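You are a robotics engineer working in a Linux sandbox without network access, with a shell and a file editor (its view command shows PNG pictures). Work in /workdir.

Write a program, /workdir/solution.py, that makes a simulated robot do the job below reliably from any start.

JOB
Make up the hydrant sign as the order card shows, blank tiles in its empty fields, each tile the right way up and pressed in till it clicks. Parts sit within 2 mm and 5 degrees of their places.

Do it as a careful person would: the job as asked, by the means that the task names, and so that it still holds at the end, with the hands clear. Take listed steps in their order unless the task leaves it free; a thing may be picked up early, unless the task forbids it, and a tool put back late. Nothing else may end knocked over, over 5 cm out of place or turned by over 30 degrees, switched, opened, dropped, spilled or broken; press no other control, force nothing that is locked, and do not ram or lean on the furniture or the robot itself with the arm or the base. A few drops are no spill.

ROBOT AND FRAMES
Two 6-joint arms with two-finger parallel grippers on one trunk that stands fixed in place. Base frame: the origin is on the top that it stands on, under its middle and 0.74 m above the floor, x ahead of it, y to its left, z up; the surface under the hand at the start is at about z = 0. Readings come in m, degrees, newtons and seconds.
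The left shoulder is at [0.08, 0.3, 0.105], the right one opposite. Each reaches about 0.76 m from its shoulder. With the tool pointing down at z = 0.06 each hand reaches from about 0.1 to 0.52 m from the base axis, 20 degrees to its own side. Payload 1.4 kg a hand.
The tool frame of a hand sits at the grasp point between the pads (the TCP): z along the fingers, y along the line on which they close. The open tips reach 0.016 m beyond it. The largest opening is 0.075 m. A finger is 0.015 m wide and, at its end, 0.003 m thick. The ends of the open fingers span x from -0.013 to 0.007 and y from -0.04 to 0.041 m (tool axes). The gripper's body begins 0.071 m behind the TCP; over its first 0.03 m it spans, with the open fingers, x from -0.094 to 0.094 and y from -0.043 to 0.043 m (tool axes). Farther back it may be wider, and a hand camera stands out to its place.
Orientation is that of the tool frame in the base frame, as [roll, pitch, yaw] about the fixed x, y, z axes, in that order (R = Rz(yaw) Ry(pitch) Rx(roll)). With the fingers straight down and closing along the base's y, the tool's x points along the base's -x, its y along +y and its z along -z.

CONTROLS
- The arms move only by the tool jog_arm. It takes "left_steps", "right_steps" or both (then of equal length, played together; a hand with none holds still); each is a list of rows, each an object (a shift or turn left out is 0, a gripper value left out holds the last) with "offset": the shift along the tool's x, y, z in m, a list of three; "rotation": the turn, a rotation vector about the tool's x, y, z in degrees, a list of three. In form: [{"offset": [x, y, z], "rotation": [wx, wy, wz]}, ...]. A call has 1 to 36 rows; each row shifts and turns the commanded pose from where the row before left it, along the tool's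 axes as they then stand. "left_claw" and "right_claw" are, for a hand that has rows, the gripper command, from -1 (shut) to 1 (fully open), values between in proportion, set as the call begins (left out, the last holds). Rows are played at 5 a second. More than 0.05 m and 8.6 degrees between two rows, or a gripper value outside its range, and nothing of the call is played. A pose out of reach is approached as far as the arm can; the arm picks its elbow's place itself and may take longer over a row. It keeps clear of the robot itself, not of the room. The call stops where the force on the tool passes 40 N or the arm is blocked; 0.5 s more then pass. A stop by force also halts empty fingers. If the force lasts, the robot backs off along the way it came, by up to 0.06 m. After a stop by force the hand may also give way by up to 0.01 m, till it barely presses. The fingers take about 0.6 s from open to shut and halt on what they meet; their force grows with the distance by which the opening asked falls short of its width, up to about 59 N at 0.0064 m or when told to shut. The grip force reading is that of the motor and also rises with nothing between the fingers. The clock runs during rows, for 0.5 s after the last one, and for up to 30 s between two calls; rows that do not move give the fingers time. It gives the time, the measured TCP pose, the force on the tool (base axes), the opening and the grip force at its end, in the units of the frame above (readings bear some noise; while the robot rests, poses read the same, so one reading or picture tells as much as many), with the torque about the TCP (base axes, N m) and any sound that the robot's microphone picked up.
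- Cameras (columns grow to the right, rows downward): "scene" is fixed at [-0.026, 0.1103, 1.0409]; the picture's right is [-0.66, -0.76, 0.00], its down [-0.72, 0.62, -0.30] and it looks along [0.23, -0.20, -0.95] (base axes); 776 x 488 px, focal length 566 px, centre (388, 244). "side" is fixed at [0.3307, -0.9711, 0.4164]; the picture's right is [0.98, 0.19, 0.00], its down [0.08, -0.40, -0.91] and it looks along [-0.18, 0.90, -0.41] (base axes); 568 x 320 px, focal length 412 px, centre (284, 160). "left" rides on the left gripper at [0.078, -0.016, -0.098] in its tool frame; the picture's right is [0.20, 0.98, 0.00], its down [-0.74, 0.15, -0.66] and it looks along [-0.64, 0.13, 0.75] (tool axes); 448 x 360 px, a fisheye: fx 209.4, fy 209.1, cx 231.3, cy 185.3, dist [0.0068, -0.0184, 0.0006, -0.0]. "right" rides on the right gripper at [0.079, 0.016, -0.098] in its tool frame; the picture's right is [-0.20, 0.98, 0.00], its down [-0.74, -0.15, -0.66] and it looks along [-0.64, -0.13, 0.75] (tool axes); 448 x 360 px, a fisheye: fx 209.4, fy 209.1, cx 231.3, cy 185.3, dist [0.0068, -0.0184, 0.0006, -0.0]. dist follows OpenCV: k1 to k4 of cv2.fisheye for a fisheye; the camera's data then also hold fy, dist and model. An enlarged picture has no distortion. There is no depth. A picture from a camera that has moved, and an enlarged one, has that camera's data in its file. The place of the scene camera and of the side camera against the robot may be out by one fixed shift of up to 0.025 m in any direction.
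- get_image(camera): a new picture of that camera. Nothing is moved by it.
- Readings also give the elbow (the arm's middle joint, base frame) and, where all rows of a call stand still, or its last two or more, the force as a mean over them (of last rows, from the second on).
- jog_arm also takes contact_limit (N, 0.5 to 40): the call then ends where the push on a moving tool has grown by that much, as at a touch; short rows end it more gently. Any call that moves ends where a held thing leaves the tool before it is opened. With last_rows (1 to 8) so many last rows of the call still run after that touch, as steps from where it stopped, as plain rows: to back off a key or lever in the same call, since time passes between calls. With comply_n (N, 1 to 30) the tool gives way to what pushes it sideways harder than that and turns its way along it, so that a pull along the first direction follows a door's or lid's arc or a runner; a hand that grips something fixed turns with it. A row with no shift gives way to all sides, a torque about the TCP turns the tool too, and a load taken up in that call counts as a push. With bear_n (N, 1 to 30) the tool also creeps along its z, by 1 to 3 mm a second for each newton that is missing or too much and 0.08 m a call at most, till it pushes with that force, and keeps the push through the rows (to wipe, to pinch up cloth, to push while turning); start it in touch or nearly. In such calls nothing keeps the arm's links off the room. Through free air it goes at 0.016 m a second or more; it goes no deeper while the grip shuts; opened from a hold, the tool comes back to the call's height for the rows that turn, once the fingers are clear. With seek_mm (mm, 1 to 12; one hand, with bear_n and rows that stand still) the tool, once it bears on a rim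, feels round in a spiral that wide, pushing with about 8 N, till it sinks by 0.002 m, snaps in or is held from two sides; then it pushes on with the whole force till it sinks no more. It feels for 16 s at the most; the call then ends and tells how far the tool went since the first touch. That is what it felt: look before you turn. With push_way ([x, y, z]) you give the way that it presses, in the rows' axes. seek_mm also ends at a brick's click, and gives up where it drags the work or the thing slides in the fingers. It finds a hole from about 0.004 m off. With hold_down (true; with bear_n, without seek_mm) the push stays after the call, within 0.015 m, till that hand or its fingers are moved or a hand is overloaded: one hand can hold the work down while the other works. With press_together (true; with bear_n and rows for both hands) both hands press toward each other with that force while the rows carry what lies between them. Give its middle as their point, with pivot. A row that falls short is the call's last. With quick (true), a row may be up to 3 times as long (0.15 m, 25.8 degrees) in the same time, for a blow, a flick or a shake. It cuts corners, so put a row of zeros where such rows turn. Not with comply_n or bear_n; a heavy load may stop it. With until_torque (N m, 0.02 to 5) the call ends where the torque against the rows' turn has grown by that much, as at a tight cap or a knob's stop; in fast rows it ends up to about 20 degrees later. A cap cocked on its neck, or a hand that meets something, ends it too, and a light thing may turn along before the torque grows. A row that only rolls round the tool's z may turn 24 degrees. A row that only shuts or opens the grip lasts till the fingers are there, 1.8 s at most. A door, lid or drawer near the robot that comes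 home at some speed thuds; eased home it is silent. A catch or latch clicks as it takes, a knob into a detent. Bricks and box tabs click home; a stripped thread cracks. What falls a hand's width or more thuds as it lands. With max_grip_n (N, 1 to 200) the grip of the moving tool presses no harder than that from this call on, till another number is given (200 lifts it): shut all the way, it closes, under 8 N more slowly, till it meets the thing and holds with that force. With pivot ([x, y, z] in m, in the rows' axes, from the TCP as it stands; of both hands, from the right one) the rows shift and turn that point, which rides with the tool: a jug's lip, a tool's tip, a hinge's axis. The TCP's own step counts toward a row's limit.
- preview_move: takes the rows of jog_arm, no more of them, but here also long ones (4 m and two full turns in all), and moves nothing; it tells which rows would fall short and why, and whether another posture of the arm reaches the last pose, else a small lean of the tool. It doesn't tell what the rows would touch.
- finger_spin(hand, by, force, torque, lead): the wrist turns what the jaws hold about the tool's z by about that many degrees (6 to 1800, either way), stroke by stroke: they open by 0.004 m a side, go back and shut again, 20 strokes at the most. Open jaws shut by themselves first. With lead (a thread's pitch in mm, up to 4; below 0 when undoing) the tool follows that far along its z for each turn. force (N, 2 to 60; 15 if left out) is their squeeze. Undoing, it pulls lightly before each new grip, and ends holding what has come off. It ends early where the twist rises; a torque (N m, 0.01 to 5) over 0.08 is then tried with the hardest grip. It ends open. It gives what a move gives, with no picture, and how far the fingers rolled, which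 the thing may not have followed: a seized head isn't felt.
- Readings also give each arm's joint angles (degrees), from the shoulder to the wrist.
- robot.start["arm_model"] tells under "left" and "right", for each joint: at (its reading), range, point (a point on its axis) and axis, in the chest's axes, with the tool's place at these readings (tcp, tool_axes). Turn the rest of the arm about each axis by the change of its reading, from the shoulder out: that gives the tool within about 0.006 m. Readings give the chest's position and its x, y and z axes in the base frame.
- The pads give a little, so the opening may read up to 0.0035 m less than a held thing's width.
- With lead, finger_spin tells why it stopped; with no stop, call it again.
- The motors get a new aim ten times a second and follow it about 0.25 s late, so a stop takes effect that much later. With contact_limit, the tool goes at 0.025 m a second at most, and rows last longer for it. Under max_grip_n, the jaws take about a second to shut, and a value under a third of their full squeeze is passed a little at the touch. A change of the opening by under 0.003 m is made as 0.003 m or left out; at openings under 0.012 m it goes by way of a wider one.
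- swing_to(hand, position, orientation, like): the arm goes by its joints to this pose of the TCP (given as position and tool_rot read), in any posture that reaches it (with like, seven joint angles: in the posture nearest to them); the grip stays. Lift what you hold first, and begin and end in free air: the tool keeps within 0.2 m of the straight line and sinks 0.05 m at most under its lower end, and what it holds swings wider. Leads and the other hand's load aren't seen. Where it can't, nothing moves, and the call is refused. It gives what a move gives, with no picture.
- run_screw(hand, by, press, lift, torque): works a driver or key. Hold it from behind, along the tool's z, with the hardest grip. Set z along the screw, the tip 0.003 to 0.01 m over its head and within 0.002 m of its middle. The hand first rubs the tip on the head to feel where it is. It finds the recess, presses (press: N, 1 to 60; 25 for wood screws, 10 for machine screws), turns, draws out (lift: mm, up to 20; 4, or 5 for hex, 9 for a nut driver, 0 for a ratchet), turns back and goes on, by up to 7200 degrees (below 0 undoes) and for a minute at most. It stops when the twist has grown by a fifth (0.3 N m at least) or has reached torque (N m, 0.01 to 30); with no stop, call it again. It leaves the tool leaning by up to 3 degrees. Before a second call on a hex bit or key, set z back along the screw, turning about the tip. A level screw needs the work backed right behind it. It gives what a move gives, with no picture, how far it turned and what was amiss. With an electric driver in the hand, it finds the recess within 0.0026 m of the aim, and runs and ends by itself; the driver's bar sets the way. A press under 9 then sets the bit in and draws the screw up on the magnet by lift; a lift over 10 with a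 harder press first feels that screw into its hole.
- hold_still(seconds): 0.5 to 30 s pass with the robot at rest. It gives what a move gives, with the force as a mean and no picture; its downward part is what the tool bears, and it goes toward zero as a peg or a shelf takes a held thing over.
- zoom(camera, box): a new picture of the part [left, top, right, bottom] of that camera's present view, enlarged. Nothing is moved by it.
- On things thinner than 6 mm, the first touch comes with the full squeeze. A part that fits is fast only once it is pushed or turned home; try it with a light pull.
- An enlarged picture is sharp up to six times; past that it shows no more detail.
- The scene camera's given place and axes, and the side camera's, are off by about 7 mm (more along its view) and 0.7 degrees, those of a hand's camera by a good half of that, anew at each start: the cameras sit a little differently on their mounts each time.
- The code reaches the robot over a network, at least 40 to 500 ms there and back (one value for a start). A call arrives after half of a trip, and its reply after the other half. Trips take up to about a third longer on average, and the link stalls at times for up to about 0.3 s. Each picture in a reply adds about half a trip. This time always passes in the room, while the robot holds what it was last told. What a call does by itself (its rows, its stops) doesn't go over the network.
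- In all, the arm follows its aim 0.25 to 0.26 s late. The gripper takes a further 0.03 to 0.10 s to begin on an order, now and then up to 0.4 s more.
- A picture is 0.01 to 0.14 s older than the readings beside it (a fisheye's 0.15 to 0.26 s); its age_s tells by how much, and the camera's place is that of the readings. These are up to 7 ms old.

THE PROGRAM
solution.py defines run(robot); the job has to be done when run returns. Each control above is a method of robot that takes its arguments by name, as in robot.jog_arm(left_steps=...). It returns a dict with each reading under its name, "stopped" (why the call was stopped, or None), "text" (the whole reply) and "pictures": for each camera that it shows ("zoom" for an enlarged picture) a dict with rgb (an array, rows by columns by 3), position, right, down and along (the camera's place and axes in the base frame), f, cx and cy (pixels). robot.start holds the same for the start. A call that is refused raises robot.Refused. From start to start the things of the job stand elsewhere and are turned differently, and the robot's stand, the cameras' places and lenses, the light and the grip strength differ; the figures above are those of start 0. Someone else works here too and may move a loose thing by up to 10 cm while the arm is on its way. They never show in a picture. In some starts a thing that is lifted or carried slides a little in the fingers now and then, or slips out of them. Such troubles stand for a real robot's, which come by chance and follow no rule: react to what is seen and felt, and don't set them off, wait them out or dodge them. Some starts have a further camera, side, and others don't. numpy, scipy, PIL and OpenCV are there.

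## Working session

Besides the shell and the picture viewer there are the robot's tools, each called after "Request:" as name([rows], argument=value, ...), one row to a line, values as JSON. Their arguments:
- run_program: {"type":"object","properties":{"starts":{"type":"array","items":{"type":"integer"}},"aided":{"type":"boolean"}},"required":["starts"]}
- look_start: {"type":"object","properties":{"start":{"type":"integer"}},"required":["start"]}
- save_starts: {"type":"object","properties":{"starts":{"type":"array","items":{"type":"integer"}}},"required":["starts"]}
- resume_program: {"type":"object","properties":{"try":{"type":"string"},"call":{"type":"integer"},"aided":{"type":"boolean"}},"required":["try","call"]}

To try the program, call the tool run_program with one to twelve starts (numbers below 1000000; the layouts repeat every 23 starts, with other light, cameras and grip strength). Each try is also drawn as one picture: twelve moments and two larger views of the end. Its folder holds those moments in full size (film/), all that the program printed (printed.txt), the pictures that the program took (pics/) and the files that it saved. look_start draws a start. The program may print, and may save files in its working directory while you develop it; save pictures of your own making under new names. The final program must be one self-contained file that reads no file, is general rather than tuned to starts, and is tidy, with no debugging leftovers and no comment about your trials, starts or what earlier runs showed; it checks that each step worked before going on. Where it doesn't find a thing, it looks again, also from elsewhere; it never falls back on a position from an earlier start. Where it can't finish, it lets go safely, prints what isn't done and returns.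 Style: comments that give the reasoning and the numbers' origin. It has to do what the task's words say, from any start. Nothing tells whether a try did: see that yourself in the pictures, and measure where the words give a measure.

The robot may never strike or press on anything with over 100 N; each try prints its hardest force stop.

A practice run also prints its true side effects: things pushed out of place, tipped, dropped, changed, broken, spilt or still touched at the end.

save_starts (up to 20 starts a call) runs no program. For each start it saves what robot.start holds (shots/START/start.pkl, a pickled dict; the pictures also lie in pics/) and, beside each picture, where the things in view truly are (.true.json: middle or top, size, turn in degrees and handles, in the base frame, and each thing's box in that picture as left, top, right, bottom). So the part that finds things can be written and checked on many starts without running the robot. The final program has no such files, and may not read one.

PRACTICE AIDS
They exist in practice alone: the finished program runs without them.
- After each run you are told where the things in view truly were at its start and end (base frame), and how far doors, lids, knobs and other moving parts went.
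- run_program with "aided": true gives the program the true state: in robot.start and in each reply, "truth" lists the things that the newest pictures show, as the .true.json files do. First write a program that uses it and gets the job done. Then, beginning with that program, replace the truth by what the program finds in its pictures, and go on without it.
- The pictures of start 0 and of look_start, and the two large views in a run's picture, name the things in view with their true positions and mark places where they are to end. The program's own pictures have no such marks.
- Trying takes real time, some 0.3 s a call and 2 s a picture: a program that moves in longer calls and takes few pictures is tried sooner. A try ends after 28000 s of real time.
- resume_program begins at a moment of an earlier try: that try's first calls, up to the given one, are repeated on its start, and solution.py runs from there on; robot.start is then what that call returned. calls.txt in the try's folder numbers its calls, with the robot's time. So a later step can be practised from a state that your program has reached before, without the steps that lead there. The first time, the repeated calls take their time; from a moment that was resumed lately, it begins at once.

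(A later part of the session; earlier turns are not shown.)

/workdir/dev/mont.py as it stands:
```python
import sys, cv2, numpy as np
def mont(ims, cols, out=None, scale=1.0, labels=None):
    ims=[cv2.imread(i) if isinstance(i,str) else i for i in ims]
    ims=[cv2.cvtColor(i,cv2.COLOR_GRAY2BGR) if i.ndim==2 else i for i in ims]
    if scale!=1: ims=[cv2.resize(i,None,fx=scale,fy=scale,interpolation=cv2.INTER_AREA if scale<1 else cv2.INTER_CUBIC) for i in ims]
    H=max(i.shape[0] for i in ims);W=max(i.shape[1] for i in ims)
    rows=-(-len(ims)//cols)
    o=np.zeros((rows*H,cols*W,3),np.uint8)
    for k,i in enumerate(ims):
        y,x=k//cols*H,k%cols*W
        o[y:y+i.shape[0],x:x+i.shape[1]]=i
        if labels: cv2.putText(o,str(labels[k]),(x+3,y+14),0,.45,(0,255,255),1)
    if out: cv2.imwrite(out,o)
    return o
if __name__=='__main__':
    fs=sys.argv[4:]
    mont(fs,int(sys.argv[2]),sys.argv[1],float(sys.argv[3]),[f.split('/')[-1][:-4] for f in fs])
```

Request:
run_program(starts=[161,162,163,164,165,166,167,168,169,170,171,172])

```text
start 161: the program ran to its end; ended at 1418 s after 945 calls; force stops 0; side effects: none; picture: runs/049_start161/film.png
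truly, at the start (base frame, m): letter tile middle [0.227, -0.402, 0.005], turned -122.0 degrees; digit tile middle [0.286, 0.223, 0.005], turned -123.0 degrees; digit tile middle [0.422, -0.304, 0.005], turned 138.0 degrees; digit tile middle [0.239, 0.068, 0.005], turned -87.0 degrees; number tile middle [0.434, -0.367, 0.005], turned -141.0 degrees; digit tile middle [0.343, -0.495, 0.005], turned 63.0 degrees; digit tile middle [0.305, 0.08, 0.005], turned -82.0 degrees; comma tile middle [0.35, 0.312, 0.005], turned -173.0 degrees; digit tile middle [0.343, -0.407, 0.005], turned -96.0 degrees; blank tile middle [0.275, -0.35, 0.005], turned -74.0 degrees; blank tile middle [0.391, 0.128, 0.005], turned -103.0 degrees; narrow blank tile middle [0.117, -0.221, 0.005], turned 65.0 degrees; blank tile middle [0.15, 0.069, 0.005], turned -55.0 degrees; blank tile middle [0.37, 0.21, 0.005], turned -76.0 degrees; digit tile middle [0.25, 0.163, 0.005], turned -57.0 degrees; comma tile middle [0.108, -0.514, 0.005], turned -169.0 degrees
truly, at the end (base frame, m): letter tile middle [0.374, -0.034, 0.017], turned -90.0 degrees; digit tile middle [0.315, -0.032, 0.017], turned -90.0 degrees; digit tile middle [0.374, -0.098, 0.017], turned -90.0 degrees; digit tile middle [0.374, -0.125, 0.017], turned -89.0 degrees; number tile middle [0.378, -0.192, 0.017], turned -90.0 degrees; digit tile middle [0.374, -0.071, 0.017], turned -90.0 degrees; digit tile middle [0.315, -0.059, 0.017], turned -90.0 degrees; comma tile middle [0.263, -0.134, 0.017], turned -90.0 degrees; digit tile middle [0.315, -0.101, 0.017], turned -90.0 degrees; blank tile middle [0.315, -0.167, 0.017], turned -90.0 degrees; blank tile middle [0.315, -0.209, 0.017], turned 90.0 degrees; narrow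 blank tile middle [0.315, -0.188, 0.017], turned -90.0 degrees; blank tile middle [0.263, -0.085, 0.017], turned -90.0 degrees; blank tile middle [0.315, -0.139, 0.017], turned -90.0 degrees; digit tile middle [0.263, -0.113, 0.017], turned -90.0 degrees; comma tile middle [0.315, -0.08, 0.017], turned -90.0 degrees
Done: every tile has snapped in, and the sign reads as the card does.

start 162: the program ran to its end; ended at 1463 s after 786 calls; force stops 0; side effects: none; picture: runs/049_start162/film.png
truly, at the start (base frame, m): letter tile middle [0.149, -0.446, 0.005], turned -62.0 degrees; digit tile middle [0.273, 0.129, 0.005], turned -54.0 degrees; digit tile middle [0.404, -0.417, 0.005], turned 162.0 degrees; digit tile middle [0.141, -0.085, 0.005], turned -121.0 degrees; number tile middle [0.43, -0.521, 0.005], turned 99.0 degrees; digit tile middle [0.309, -0.534, 0.005], turned 38.0 degrees; digit tile middle [0.326, -0.024, 0.005], turned -97.0 degrees; comma tile middle [0.13, -0.007, 0.005], turned -88.0 degrees; digit tile middle [0.246, -0.425, 0.005], turned -108.0 degrees; blank tile middle [0.314, -0.415, 0.005], turned -66.0 degrees; blank tile middle [0.481, 0.026, 0.005], turned -109.0 degrees; narrow blank tile middle [0.151, -0.289, 0.005], turned 157.0 degrees; blank tile middle [0.213, -0.051, 0.005], turned -68.0 degrees; blank tile middle [0.424, 0.118, 0.005], turned -95.0 degrees; digit tile middle [0.252, 0.018, 0.005], turned -115.0 degrees; comma tile middle [0.145, -0.563, 0.005], turned 37.0 degrees
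truly, at the end (base frame, m): letter tile middle [0.374, -0.133, 0.017], turned -90.0 degrees; digit tile middle [0.315, -0.132, 0.017], turned -90.0 degrees; digit tile middle [0.374, -0.198, 0.017], turned -90.0 degrees; digit tile middle [0.374, -0.225, 0.017], turned -90.0 degrees; number tile middle [0.378, -0.292, 0.017], turned -90.0 degrees; digit tile middle [0.374, -0.17, 0.017], turned -90.0 degrees; digit tile middle [0.315, -0.159, 0.017], turned -90.0 degrees; comma tile middle [0.315, -0.18, 0.017], turned -90.0 degrees; digit tile middle [0.315, -0.201, 0.017], turned -90.0 degrees; blank tile middle [0.315, -0.239, 0.017], turned -90.0 degrees; blank tile middle [0.315, -0.309, 0.017], turned 90.0 degrees; narrow blank tile middle [0.315, -0.288, 0.017], turned 90.0 degrees; blank tile middle [0.315, -0.267, 0.017], turned -90.0 degrees; blank tile middle [0.263, -0.185, 0.017], turned 90.0 degrees; digit tile middle [0.263, -0.213, 0.017], turned -90.0 degrees; comma tile middle [0.263, -0.234, 0.017], turned -90.0 degrees
Done: every tile has snapped in, and the sign reads as the card does.

start 163: the program ran to its end; ended at 1443 s after 839 calls; force stops 0; side effects: none; picture: runs/049_start163/film.png
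truly, at the start (base frame, m): letter tile middle [0.129, -0.459, 0.005], turned -84.0 degrees; digit tile middle [0.296, 0.145, 0.005], turned -64.0 degrees; digit tile middle [0.387, -0.442, 0.005], turned -76.0 degrees; digit tile middle [0.176, -0.024, 0.005], turned -104.0 degrees; number tile middle [0.452, -0.378, 0.005], turned -93.0 degrees; digit tile middle [0.341, -0.591, 0.005], turned -156.0 degrees; digit tile middle [0.259, -0.022, 0.005], turned -90.0 degrees; comma tile middle [0.154, 0.034, 0.005], turned -155.0 degrees; digit tile middle [0.395, -0.504, 0.005], turned -112.0 degrees; blank tile middle [0.252, -0.412, 0.005], turned -122.0 degrees; blank tile middle [0.443, -0.036, 0.005], turned -70.0 degrees; narrow blank tile middle [0.172, -0.293, 0.005], turned 14.0 degrees; blank tile middle [0.256, 0.079, 0.005], turned -106.0 degrees; blank tile middle [0.379, 0.105, 0.005], turned -103.0 degrees; digit tile middle [0.349, 0.057, 0.005], turned -95.0 degrees; comma tile middle [0.139, -0.557, 0.005], turned -75.0 degrees
truly, at the end (base frame, m): letter tile middle [0.374, -0.133, 0.017], turned -90.0 degrees; digit tile middle [0.374, -0.171, 0.017], turned -91.0 degrees; digit tile middle [0.374, -0.198, 0.017], turned -89.0 degrees; digit tile middle [0.374, -0.225, 0.017], turned -90.0 degrees; number tile middle [0.378, -0.292, 0.017], turned -90.0 degrees; digit tile middle [0.315, -0.132, 0.017], turned -90.0 degrees; digit tile middle [0.315, -0.159, 0.017], turned -90.0 degrees; comma tile middle [0.263, -0.234, 0.017], turned -90.0 degrees; digit tile middle [0.315, -0.201, 0.017], turned -90.0 degrees; blank tile middle [0.315, -0.239, 0.017], turned 90.0 degrees; blank tile middle [0.315, -0.267, 0.017], turned -90.0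 degrees; narrow blank tile middle [0.315, -0.288, 0.017], turned -90.0 degrees; blank tile middle [0.263, -0.185, 0.017], turned 90.0 degrees; blank tile middle [0.315, -0.309, 0.017], turned 90.0 degrees; digit tile middle [0.263, -0.213, 0.017], turned -90.0 degrees; comma tile middle [0.315, -0.18, 0.017], turned -90.0 degrees
Done: every tile has snapped in, and the sign reads as the card does.

start 164: the program ran to its end; ended at 1353 s after 912 calls; force stops 0; side effects: none; picture: runs/049_start164/film.png
truly, at the start (base frame, m): letter tile middle [0.238, -0.259, 0.005], turned -117.0 degrees; digit tile middle [0.173, 0.267, 0.005], turned -89.0 degrees; digit tile middle [0.449, -0.203, 0.005], turned -37.0 degrees; digit tile middle [0.19, 0.152, 0.005], turned -111.0 degrees; number tile middle [0.416, -0.308, 0.005], turned -6.0 degrees; digit tile middle [0.396, -0.377, 0.005], turned 51.0 degrees; digit tile middle [0.291, 0.17, 0.005], turned -81.0 degrees; comma tile middle [0.35, 0.309, 0.005], turned -83.0 degrees; digit tile middle [0.327, -0.256, 0.005], turned -88.0 degrees; blank tile middle [0.345, -0.206, 0.005], turned -95.0 degrees; blank tile middle [0.405, 0.228, 0.005], turned -72.0 degrees; narrow blank tile middle [0.15, -0.186, 0.005], turned -166.0 degrees; blank tile middle [0.169, 0.208, 0.005], turned -54.0 degrees; blank tile middle [0.447, 0.163, 0.005], turned -128.0 degrees; digit tile middle [0.318, 0.263, 0.005], turned -105.0 degrees; comma tile middle [0.198, -0.425, 0.005], turned 34.0 degrees
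truly, at the end (base frame, m): letter tile middle [0.374, 0.067, 0.017], turned -90.0 degrees; digit tile middle [0.374, 0.03, 0.017], turned -90.0 degrees; digit tile middle [0.374, 0.002, 0.017], turned -90.0 degrees; digit tile middle [0.374, -0.025, 0.017], turned -90.0 degrees; number tile middle [0.378, -0.092, 0.017], turned -90.0 degrees; digit tile middle [0.315, 0.068, 0.017], turned -90.0 degrees; digit tile middle [0.315, 0.041, 0.017], turned -90.0 degrees; comma tile middle [0.315, 0.02, 0.017], turned -89.0 degrees; digit tile middle [0.315, -0.001, 0.017], turned -89.0 degrees; blank tile middle [0.315, -0.067, 0.017], turned 90.0 degrees; blank tile middle [0.263, 0.015, 0.017], turned 90.0 degrees; narrow blank tile middle [0.315, -0.088, 0.017], turned -90.0 degrees; blank tile middle [0.315, -0.109, 0.017], turned -90.0 degrees; blank tile middle [0.315, -0.039, 0.017], turned -90.0 degrees; digit tile middle [0.263, -0.013, 0.017], turned -90.0 degrees; comma tile middle [0.263, -0.034, 0.017], turned -89.0 degrees
Done: every tile has snapped in, and the sign reads as the card does.

start 165: the program ran to its end; ended at 1312 s after 801 calls; force stops 0; side effects: none; picture: runs/049_start165/film.png
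truly, at the start (base frame, m): letter tile middle [0.227, -0.325, 0.005], turned -113.0 degrees; digit tile middle [0.238, 0.236, 0.005], turned -73.0 degrees; digit tile middle [0.359, -0.257, 0.005], turned -70.0 degrees; digit tile middle [0.173, 0.08, 0.005], turned -81.0 degrees; number tile middle [0.447, -0.415, 0.005], turned -67.0 degrees; digit tile middle [0.315, -0.415, 0.005], turned -118.0 degrees; digit tile middle [0.276, 0.126, 0.005], turned -84.0 degrees; comma tile middle [0.298, 0.266, 0.005], turned -99.0 degrees; digit tile middle [0.414, -0.347, 0.005], turned -130.0 degrees; blank tile middle [0.146, -0.16, 0.005], turned 65.0 degrees; blank tile middle [0.456, 0.198, 0.005], turned -115.0 degrees; narrow blank tile middle [0.29, -0.299, 0.005], turned -135.0 degrees; blank tile middle [0.245, 0.17, 0.005], turned -90.0 degrees; blank tile middle [0.379, 0.255, 0.005], turned -91.0 degrees; digit tile middle [0.38, 0.18, 0.005], turned -100.0 degrees; comma tile middle [0.305, -0.499, 0.005], turned 62.0 degrees
truly, at the end (base frame, m): letter tile middle [0.374, 0.016, 0.017], turned -90.0 degrees; digit tile middle [0.374, -0.02, 0.017], turned -90.0 degrees; digit tile middle [0.374, -0.048, 0.017], turned -90.0 degrees; digit tile middle [0.374, -0.075, 0.017], turned -90.0 degrees; number tile middle [0.378, -0.142, 0.017], turned -90.0 degrees; digit tile middle [0.315, 0.018, 0.017], turned -90.0 degrees; digit tile middle [0.315, -0.009, 0.017], turned -90.0 degrees; comma tile middle [0.315, -0.03, 0.017], turned -90.0 degrees; digit tile middle [0.315, -0.051, 0.017], turned -90.0 degrees; blank tile middle [0.315, -0.117, 0.017], turned 90.0 degrees; blank tile middle [0.263, -0.035, 0.017], turned -89.0 degrees; narrow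 blank tile middle [0.315, -0.138, 0.017], turned 90.0 degrees; blank tile middle [0.315, -0.159, 0.017], turned -90.0 degrees; blank tile middle [0.315, -0.089, 0.017], turned -90.0 degrees; digit tile middle [0.263, -0.063, 0.017], turned -90.0 degrees; comma tile middle [0.263, -0.084, 0.017], turned -91.0 degrees
Done: every tile has snapped in, and the sign reads as the card does.

start 166: the program ran to its end; ended at 1626 s after 1014 calls; force stops 0; side effects: none; picture: runs/049_start166/film.png
truly, at the start (base frame, m): letter tile middle [0.087, -0.141, 0.005], turned 157.0 degrees; digit tile middle [0.302, 0.272, 0.005], turned -104.0 degrees; digit tile middle [0.421, -0.223, 0.005], turned -50.0 degrees; digit tile middle [0.19, 0.164, 0.005], turned -76.0 degrees; number tile middle [0.435, -0.289, 0.005], turned -163.0 degrees; digit tile middle [0.399, -0.394, 0.005], turned 31.0 degrees; digit tile middle [0.325, 0.173, 0.005], turned -88.0 degrees; comma tile middle [0.117, 0.365, 0.005], turned 139.0 degrees; digit tile middle [0.303, -0.31, 0.005], turned -113.0 degrees; blank tile middle [0.278, -0.238, 0.005], turned -128.0 degrees; blank tile middle [0.456, 0.22, 0.005], turned -71.0 degrees; narrow blank tile middle [0.188, -0.236, 0.005], turned -12.0 degrees; blank tile middle [0.142, 0.219, 0.005], turned -103.0 degrees; blank tile middle [0.281, 0.325, 0.005], turned -92.0 degrees; digit tile middle [0.385, 0.252, 0.005], turned -109.0 degrees; comma tile middle [0.301, -0.374, 0.005], turned -156.0 degrees
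truly, at the end (base frame, m): letter tile middle [0.374, 0.067, 0.017], turned -90.0 degrees; digit tile middle [0.374, 0.03, 0.017], turned -90.0 degrees; digit tile middle [0.374, 0.002, 0.017], turned -90.0 degrees; digit tile middle [0.374, -0.025, 0.017], turned -90.0 degrees; number tile middle [0.378, -0.092, 0.017], turned -90.0 degrees; digit tile middle [0.315, 0.069, 0.017], turned -90.0 degrees; digit tile middle [0.315, 0.041, 0.017], turned -90.0 degrees; comma tile middle [0.263, -0.034, 0.017], turned -90.0 degrees; digit tile middle [0.315, -0.001, 0.017], turned -90.0 degrees; blank tile middle [0.315, -0.067, 0.017], turned -90.0 degrees; blank tile middle [0.315, -0.039, 0.017], turned -90.0 degrees; narrow blank tile middle [0.315, -0.088, 0.017], turned 90.0 degrees; blank tile middle [0.263, 0.015, 0.017], turned 90.0 degrees; blank tile middle [0.315, -0.109, 0.017], turned 89.0 degrees; digit tile middle [0.263, -0.013, 0.017], turned -90.0 degrees; comma tile middle [0.315, 0.02, 0.017], turned -91.0 degrees
Done: every tile has snapped in, and the sign reads as the card does.

start 167: the program ran to its end; ended at 1416 s after 915 calls; force stops 0; side effects: none; picture: runs/049_start167/film.png
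truly, at the start (base frame, m): letter tile middle [0.146, -0.247, 0.005], turned 120.0 degrees; digit tile middle [0.325, 0.236, 0.005], turned -83.0 degrees; digit tile middle [0.372, -0.316, 0.005], turned -84.0 degrees; digit tile middle [0.168, 0.054, 0.005], turned -90.0 degrees; number tile middle [0.506, -0.307, 0.005], turned 143.0 degrees; digit tile middle [0.232, -0.286, 0.005], turned -58.0 degrees; digit tile middle [0.227, 0.115, 0.005], turned -97.0 degrees; comma tile middle [0.165, 0.25, 0.005], turned -96.0 degrees; digit tile middle [0.328, -0.364, 0.005], turned -98.0 degrees; blank tile middle [0.297, -0.256, 0.005], turned 167.0 degrees; blank tile middle [0.402, 0.183, 0.005], turned -80.0 degrees; narrow blank tile middle [0.234, -0.236, 0.005], turned -83.0 degrees; blank tile middle [0.187, 0.204, 0.005], turned -121.0 degrees; blank tile middle [0.428, 0.267, 0.005], turned -113.0 degrees; digit tile middle [0.316, 0.168, 0.005], turned -77.0 degrees; comma tile middle [0.258, -0.359, 0.005], turned 105.0 degrees
truly, at the end (base frame, m): letter tile middle [0.374, 0.016, 0.017], turned -90.0 degrees; digit tile middle [0.315, 0.019, 0.017], turned -90.0 degrees; digit tile middle [0.374, -0.048, 0.017], turned -90.0 degrees; digit tile middle [0.374, -0.075, 0.017], turned -90.0 degrees; number tile middle [0.378, -0.142, 0.017], turned -90.0 degrees; digit tile middle [0.374, -0.021, 0.017], turned -90.0 degrees; digit tile middle [0.315, -0.009, 0.017], turned -90.0 degrees; comma tile middle [0.263, -0.084, 0.017], turned -90.0 degrees; digit tile middle [0.315, -0.051, 0.017], turned -90.0 degrees; blank tile middle [0.315, -0.117, 0.017], turned -90.0 degrees; blank tile middle [0.315, -0.159, 0.017], turned -90.0 degrees;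 narrow blank tile middle [0.315, -0.138, 0.017], turned -90.0 degrees; blank tile middle [0.315, -0.089, 0.017], turned 90.0 degrees; blank tile middle [0.263, -0.035, 0.017], turned -90.0 degrees; digit tile middle [0.263, -0.063, 0.017], turned -90.0 degrees; comma tile middle [0.315, -0.03, 0.017], turned -90.0 degrees
Done: every tile has snapped in, and the sign reads as the card does.

start 168: the program ran to its end; ended at 1281 s after 786 calls; force stops 0; side effects: none; picture: runs/049_start168/film.png
truly, at the start (base frame, m): letter tile middle [0.181, -0.228, 0.005], turned -73.0 degrees; digit tile middle [0.315, 0.275, 0.005], turned -70.0 degrees; digit tile middle [0.412, -0.248, 0.005], turned -103.0 degrees; digit tile middle [0.181, 0.149, 0.005], turned -100.0 degrees; number tile middle [0.38, -0.393, 0.005], turned -37.0 degrees; digit tile middle [0.194, -0.301, 0.005], turned -106.0 degrees; digit tile middle [0.281, 0.159, 0.005], turned -85.0 degrees; comma tile middle [0.354, 0.333, 0.005], turned -81.0 degrees; digit tile middle [0.245, -0.243, 0.005], turned -93.0 degrees; blank tile middle [0.339, -0.244, 0.005], turned -89.0 degrees; blank tile middle [0.407, 0.235, 0.005], turned -110.0 degrees; narrow blank tile middle [0.243, -0.2, 0.005], turned -92.0 degrees; blank tile middle [0.162, 0.214, 0.005], turned -75.0 degrees; blank tile middle [0.483, 0.302, 0.005], turned -127.0 degrees; digit tile middle [0.344, 0.218, 0.005], turned -114.0 degrees; comma tile middle [0.279, -0.432, 0.005], turned 86.0 degrees
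truly, at the end (base frame, m): letter tile middle [0.374, 0.067, 0.017], turned -90.0 degrees; digit tile middle [0.315, 0.069, 0.017], turned -90.0 degrees; digit tile middle [0.374, 0.002, 0.017], turned -91.0 degrees; digit tile middle [0.374, -0.025, 0.017], turned -90.0 degrees; number tile middle [0.378, -0.092, 0.017], turned -90.0 degrees; digit tile middle [0.374, 0.029, 0.017], turned -90.0 degrees; digit tile middle [0.315, 0.041, 0.017], turned -90.0 degrees; comma tile middle [0.315, 0.02, 0.017], turned -90.0 degrees; digit tile middle [0.315, -0.001, 0.017], turned -90.0 degrees; blank tile middle [0.315, -0.067, 0.017], turned -90.0 degrees; blank tile middle [0.263, 0.015, 0.017], turned -90.0 degrees; narrow blank tile middle [0.315, -0.088, 0.017], turned -90.0 degrees; blank tile middle [0.315, -0.109, 0.017], turned -90.0 degrees; blank tile middle [0.315, -0.039, 0.017], turned 90.0 degrees; digit tile middle [0.263, -0.013, 0.017], turned -90.0 degrees; comma tile middle [0.263, -0.034, 0.017], turned -91.0 degrees
Done: every tile has snapped in, and the sign reads as the card does.

start 169: the program ran to its end; ended at 1460 s after 916 calls; force stops 0; side effects: none; picture: runs/049_start169/film.png
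truly, at the start (base frame, m): letter tile middle [0.252, -0.261, 0.005], turned -77.0 degrees; digit tile middle [0.317, 0.319, 0.005], turned -73.0 degrees; digit tile middle [0.388, -0.26, 0.005], turned -75.0 degrees; digit tile middle [0.165, 0.048, 0.005], turned -106.0 degrees; number tile middle [0.53, -0.285, 0.005], turned -65.0 degrees; digit tile middle [0.427, -0.32, 0.005], turned 99.0 degrees; digit tile middle [0.264, 0.173, 0.005], turned -86.0 degrees; comma tile middle [0.241, 0.326, 0.005], turned -147.0 degrees; digit tile middle [0.329, -0.306, 0.005], turned -107.0 degrees; blank tile middle [0.273, -0.209, 0.005], turned -113.0 degrees; blank tile middle [0.391, 0.215, 0.005], turned -102.0 degrees; narrow blank tile middle [0.115, -0.13, 0.005], turned -164.0 degrees; blank tile middle [0.185, 0.209, 0.005], turned -119.0 degrees; blank tile middle [0.436, 0.313, 0.005], turned -93.0 degrees; digit tile middle [0.294, 0.233, 0.005], turned -110.0 degrees; comma tile middle [0.232, -0.41, 0.005], turned 65.0 degrees
truly, at the end (base frame, m): letter tile middle [0.374, 0.067, 0.017], turned -90.0 degrees; digit tile middle [0.374, 0.03, 0.017], turned -90.0 degrees; digit tile middle [0.374, 0.002, 0.017], turned -90.0 degrees; digit tile middle [0.374, -0.025, 0.017], turned -90.0 degrees; number tile middle [0.378, -0.092, 0.017], turned -90.0 degrees; digit tile middle [0.315, 0.069, 0.017], turned -90.0 degrees; digit tile middle [0.315, 0.041, 0.017], turned -90.0 degrees; comma tile middle [0.263, -0.034, 0.017], turned -90.0 degrees; digit tile middle [0.315, -0.001, 0.017], turned -90.0 degrees; blank tile middle [0.315, -0.067, 0.017], turned -90.0 degrees; blank tile middle [0.263, 0.015, 0.017], turned -90.0 degrees; narrow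 blank tile middle [0.315, -0.088, 0.017], turned -89.0 degrees; blank tile middle [0.315, -0.039, 0.017], turned 90.0 degrees; blank tile middle [0.315, -0.109, 0.017], turned 90.0 degrees; digit tile middle [0.263, -0.013, 0.017], turned -90.0 degrees; comma tile middle [0.315, 0.02, 0.017], turned -91.0 degrees
Done: every tile has snapped in, and the sign reads as the card does.

start 170: the program ran to its end; ended at 1341 s after 799 calls; force stops 0; side effects: none; picture: runs/049_start170/film.png
truly, at the start (base frame, m): letter tile middle [0.143, -0.093, 0.005], turned -52.0 degrees; digit tile middle [0.269, 0.428, 0.005], turned -90.0 degrees; digit tile middle [0.369, -0.163, 0.005], turned -75.0 degrees; digit tile middle [0.113, 0.136, 0.005], turned -101.0 degrees; number tile middle [0.37, -0.248, 0.005], turned -79.0 degrees; digit tile middle [0.218, -0.185, 0.005], turned 68.0 degrees; digit tile middle [0.261, 0.273, 0.005], turned -89.0 degrees; comma tile middle [0.345, 0.264, 0.005], turned -122.0 degrees; digit tile middle [0.286, -0.169, 0.005], turned -109.0 degrees; blank tile middle [0.329, -0.102, 0.005], turned -90.0 degrees; blank tile middle [0.41, 0.318, 0.005], turned -85.0 degrees; narrow blank tile middle [0.125, 0.002, 0.005], turned -72.0 degrees; blank tile middle [0.166, 0.238, 0.005], turned -90.0 degrees; blank tile middle [0.442, 0.381, 0.005], turned -93.0 degrees; digit tile middle [0.315, 0.351, 0.005], turned -87.0 degrees; comma tile middle [0.148, -0.179, 0.005], turned 163.0 degrees
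truly, at the end (base frame, m): letter tile middle [0.374, 0.167, 0.017], turned -90.0 degrees; digit tile middle [0.374, 0.129, 0.017], turned -90.0 degrees; digit tile middle [0.374, 0.102, 0.017], turned -90.0 degrees; digit tile middle [0.374, 0.075, 0.017], turned -90.0 degrees; number tile middle [0.378, 0.008, 0.017], turned -90.0 degrees; digit tile middle [0.315, 0.169, 0.017], turned -90.0 degrees; digit tile middle [0.315, 0.141, 0.017], turned -90.0 degrees; comma tile middle [0.315, 0.12, 0.017], turned -90.0 degrees; digit tile middle [0.315, 0.099, 0.017], turned -91.0 degrees; blank tile middle [0.263, 0.115, 0.017], turned 90.0 degrees; blank tile middle [0.315, 0.061, 0.017], turned 90.0 degrees; narrow blank tile middle [0.315, 0.012, 0.017], turned -91.0 degrees; blank tile middle [0.315, 0.033, 0.017], turned -90.0 degrees; blank tile middle [0.315, -0.008, 0.017], turned 90.0 degrees; digit tile middle [0.263, 0.087, 0.017], turned -90.0 degrees; comma tile middle [0.263, 0.066, 0.017], turned -90.0 degrees
Done: every tile has snapped in, and the sign reads as the card does.

start 171: the program ran to its end; ended at 1238 s after 858 calls; force stops 0; side effects: none; picture: runs/049_start171/film.png
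truly, at the start (base frame, m): letter tile middle [0.116, -0.136, 0.005], turned -67.0 degrees; digit tile middle [0.325, 0.332, 0.005], turned -72.0 degrees; digit tile middle [0.39, -0.162, 0.005], turned -143.0 degrees; digit tile middle [0.162, 0.197, 0.005], turned -58.0 degrees; number tile middle [0.439, -0.238, 0.005], turned 47.0 degrees; digit tile middle [0.38, -0.348, 0.005], turned 147.0 degrees; digit tile middle [0.438, 0.225, 0.005], turned -88.0 degrees; comma tile middle [0.263, 0.339, 0.005], turned 108.0 degrees; digit tile middle [0.197, -0.227, 0.005], turned -54.0 degrees; blank tile middle [0.325, -0.191, 0.005], turned -77.0 degrees; blank tile middle [0.496, 0.266, 0.005], turned -105.0 degrees; narrow blank tile middle [0.166, 0.001, 0.005], turned 118.0 degrees; blank tile middle [0.302, 0.227, 0.005], turned -106.0 degrees; blank tile middle [0.45, 0.339, 0.005], turned -77.0 degrees; digit tile middle [0.354, 0.277, 0.005], turned -94.0 degrees; comma tile middle [0.257, -0.267, 0.005], turned 179.0 degrees
truly, at the end (base frame, m): letter tile middle [0.374, 0.117, 0.017], turned -90.0 degrees; digit tile middle [0.374, 0.08, 0.017], turned -90.0 degrees; digit tile middle [0.374, 0.052, 0.017], turned -90.0 degrees; digit tile middle [0.374, 0.025, 0.017], turned -90.0 degrees; number tile middle [0.378, -0.042, 0.017], turned -90.0 degrees; digit tile middle [0.315, 0.119, 0.017], turned -90.0 degrees; digit tile middle [0.315, 0.091, 0.017], turned -90.0 degrees; comma tile middle [0.315, 0.07, 0.017], turned -90.0 degrees; digit tile middle [0.315, 0.049, 0.017], turned -90.0 degrees; blank tile middle [0.315, -0.059, 0.017], turned -90.0 degrees; blank tile middle [0.315, -0.017, 0.017], turned 90.0 degrees; narrow blank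 tile middle [0.315, -0.038, 0.017], turned 91.0 degrees; blank tile middle [0.263, 0.065, 0.017], turned -90.0 degrees; blank tile middle [0.315, 0.011, 0.017], turned 90.0 degrees; digit tile middle [0.263, 0.037, 0.017], turned -90.0 degrees; comma tile middle [0.263, 0.016, 0.017], turned -90.0 degrees
Done: every tile has snapped in, and the sign reads as the card does.

start 172: the program ran to its end; ended at 1466 s after 865 calls; force stops 0; side effects: none; picture: runs/049_start172/film.png
truly, at the start (base frame, m): letter tile middle [0.215, -0.181, 0.005], turned 66.0 degrees; digit tile middle [0.319, 0.399, 0.005], turned -81.0 degrees; digit tile middle [0.371, -0.109, 0.005], turned -60.0 degrees; digit tile middle [0.169, 0.158, 0.005], turned -93.0 degrees; number tile middle [0.46, -0.22, 0.005], turned 18.0 degrees; digit tile middle [0.383, -0.251, 0.005], turned -89.0 degrees; digit tile middle [0.272, 0.273, 0.005], turned -56.0 degrees; comma tile middle [0.202, 0.403, 0.005], turned -51.0 degrees; digit tile middle [0.329, -0.186, 0.005], turned -102.0 degrees; blank tile middle [0.28, -0.118, 0.005], turned -76.0 degrees; blank tile middle [0.39, 0.333, 0.005], turned -113.0 degrees; narrow blank tile middle [0.108, -0.003, 0.005], turned 145.0 degrees; blank tile middle [0.126, 0.22, 0.005], turned -90.0 degrees; blank tile middle [0.479, 0.306, 0.005], turned -66.0 degrees; digit tile middle [0.266, 0.343, 0.005], turned -83.0 degrees; comma tile middle [0.294, -0.305, 0.005], turned -73.0 degrees
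truly, at the end (base frame, m): letter tile middle [0.374, 0.166, 0.017], turned -90.0 degrees; digit tile middle [0.374, 0.129, 0.017], turned -90.0 degrees; digit tile middle [0.374, 0.102, 0.017], turned -90.0 degrees; digit tile middle [0.374, 0.075, 0.017], turned -90.0 degrees; number tile middle [0.378, 0.008, 0.017], turned -90.0 degrees; digit tile middle [0.315, 0.168, 0.017], turned -90.0 degrees; digit tile middle [0.315, 0.141, 0.017], turned -90.0 degrees; comma tile middle [0.315, 0.12, 0.017], turned -89.0 degrees; digit tile middle [0.315, 0.099, 0.017], turned -90.0 degrees; blank tile middle [0.315, 0.061, 0.017], turned -90.0 degrees; blank tile middle [0.315, 0.033, 0.017], turned -90.0 degrees; narrow blank tile middle [0.315, 0.012, 0.017], turned 90.0 degrees; blank tile middle [0.263, 0.115, 0.017], turned -90.0 degrees; blank tile middle [0.315, -0.008, 0.017], turned 90.0 degrees; digit tile middle [0.263, 0.087, 0.017], turned -90.0 degrees; comma tile middle [0.263, 0.066, 0.017], turned -90.0 degrees
Done: every tile has snapped in, and the sign reads as the card does.
```

```bash
cd /workdir; cp solution.py final_049.py; mkdir -p view/end; rm -f view/end/*; for d in runs/049_*; do cp $(ls $d/pics/*zoom.png | sort -V | tail -1) view/end/${d##*_}.png; done; python3 dev/mont.py view/m.jpg 4 0.6 view/end/*.png
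```

```text
(no output)
```

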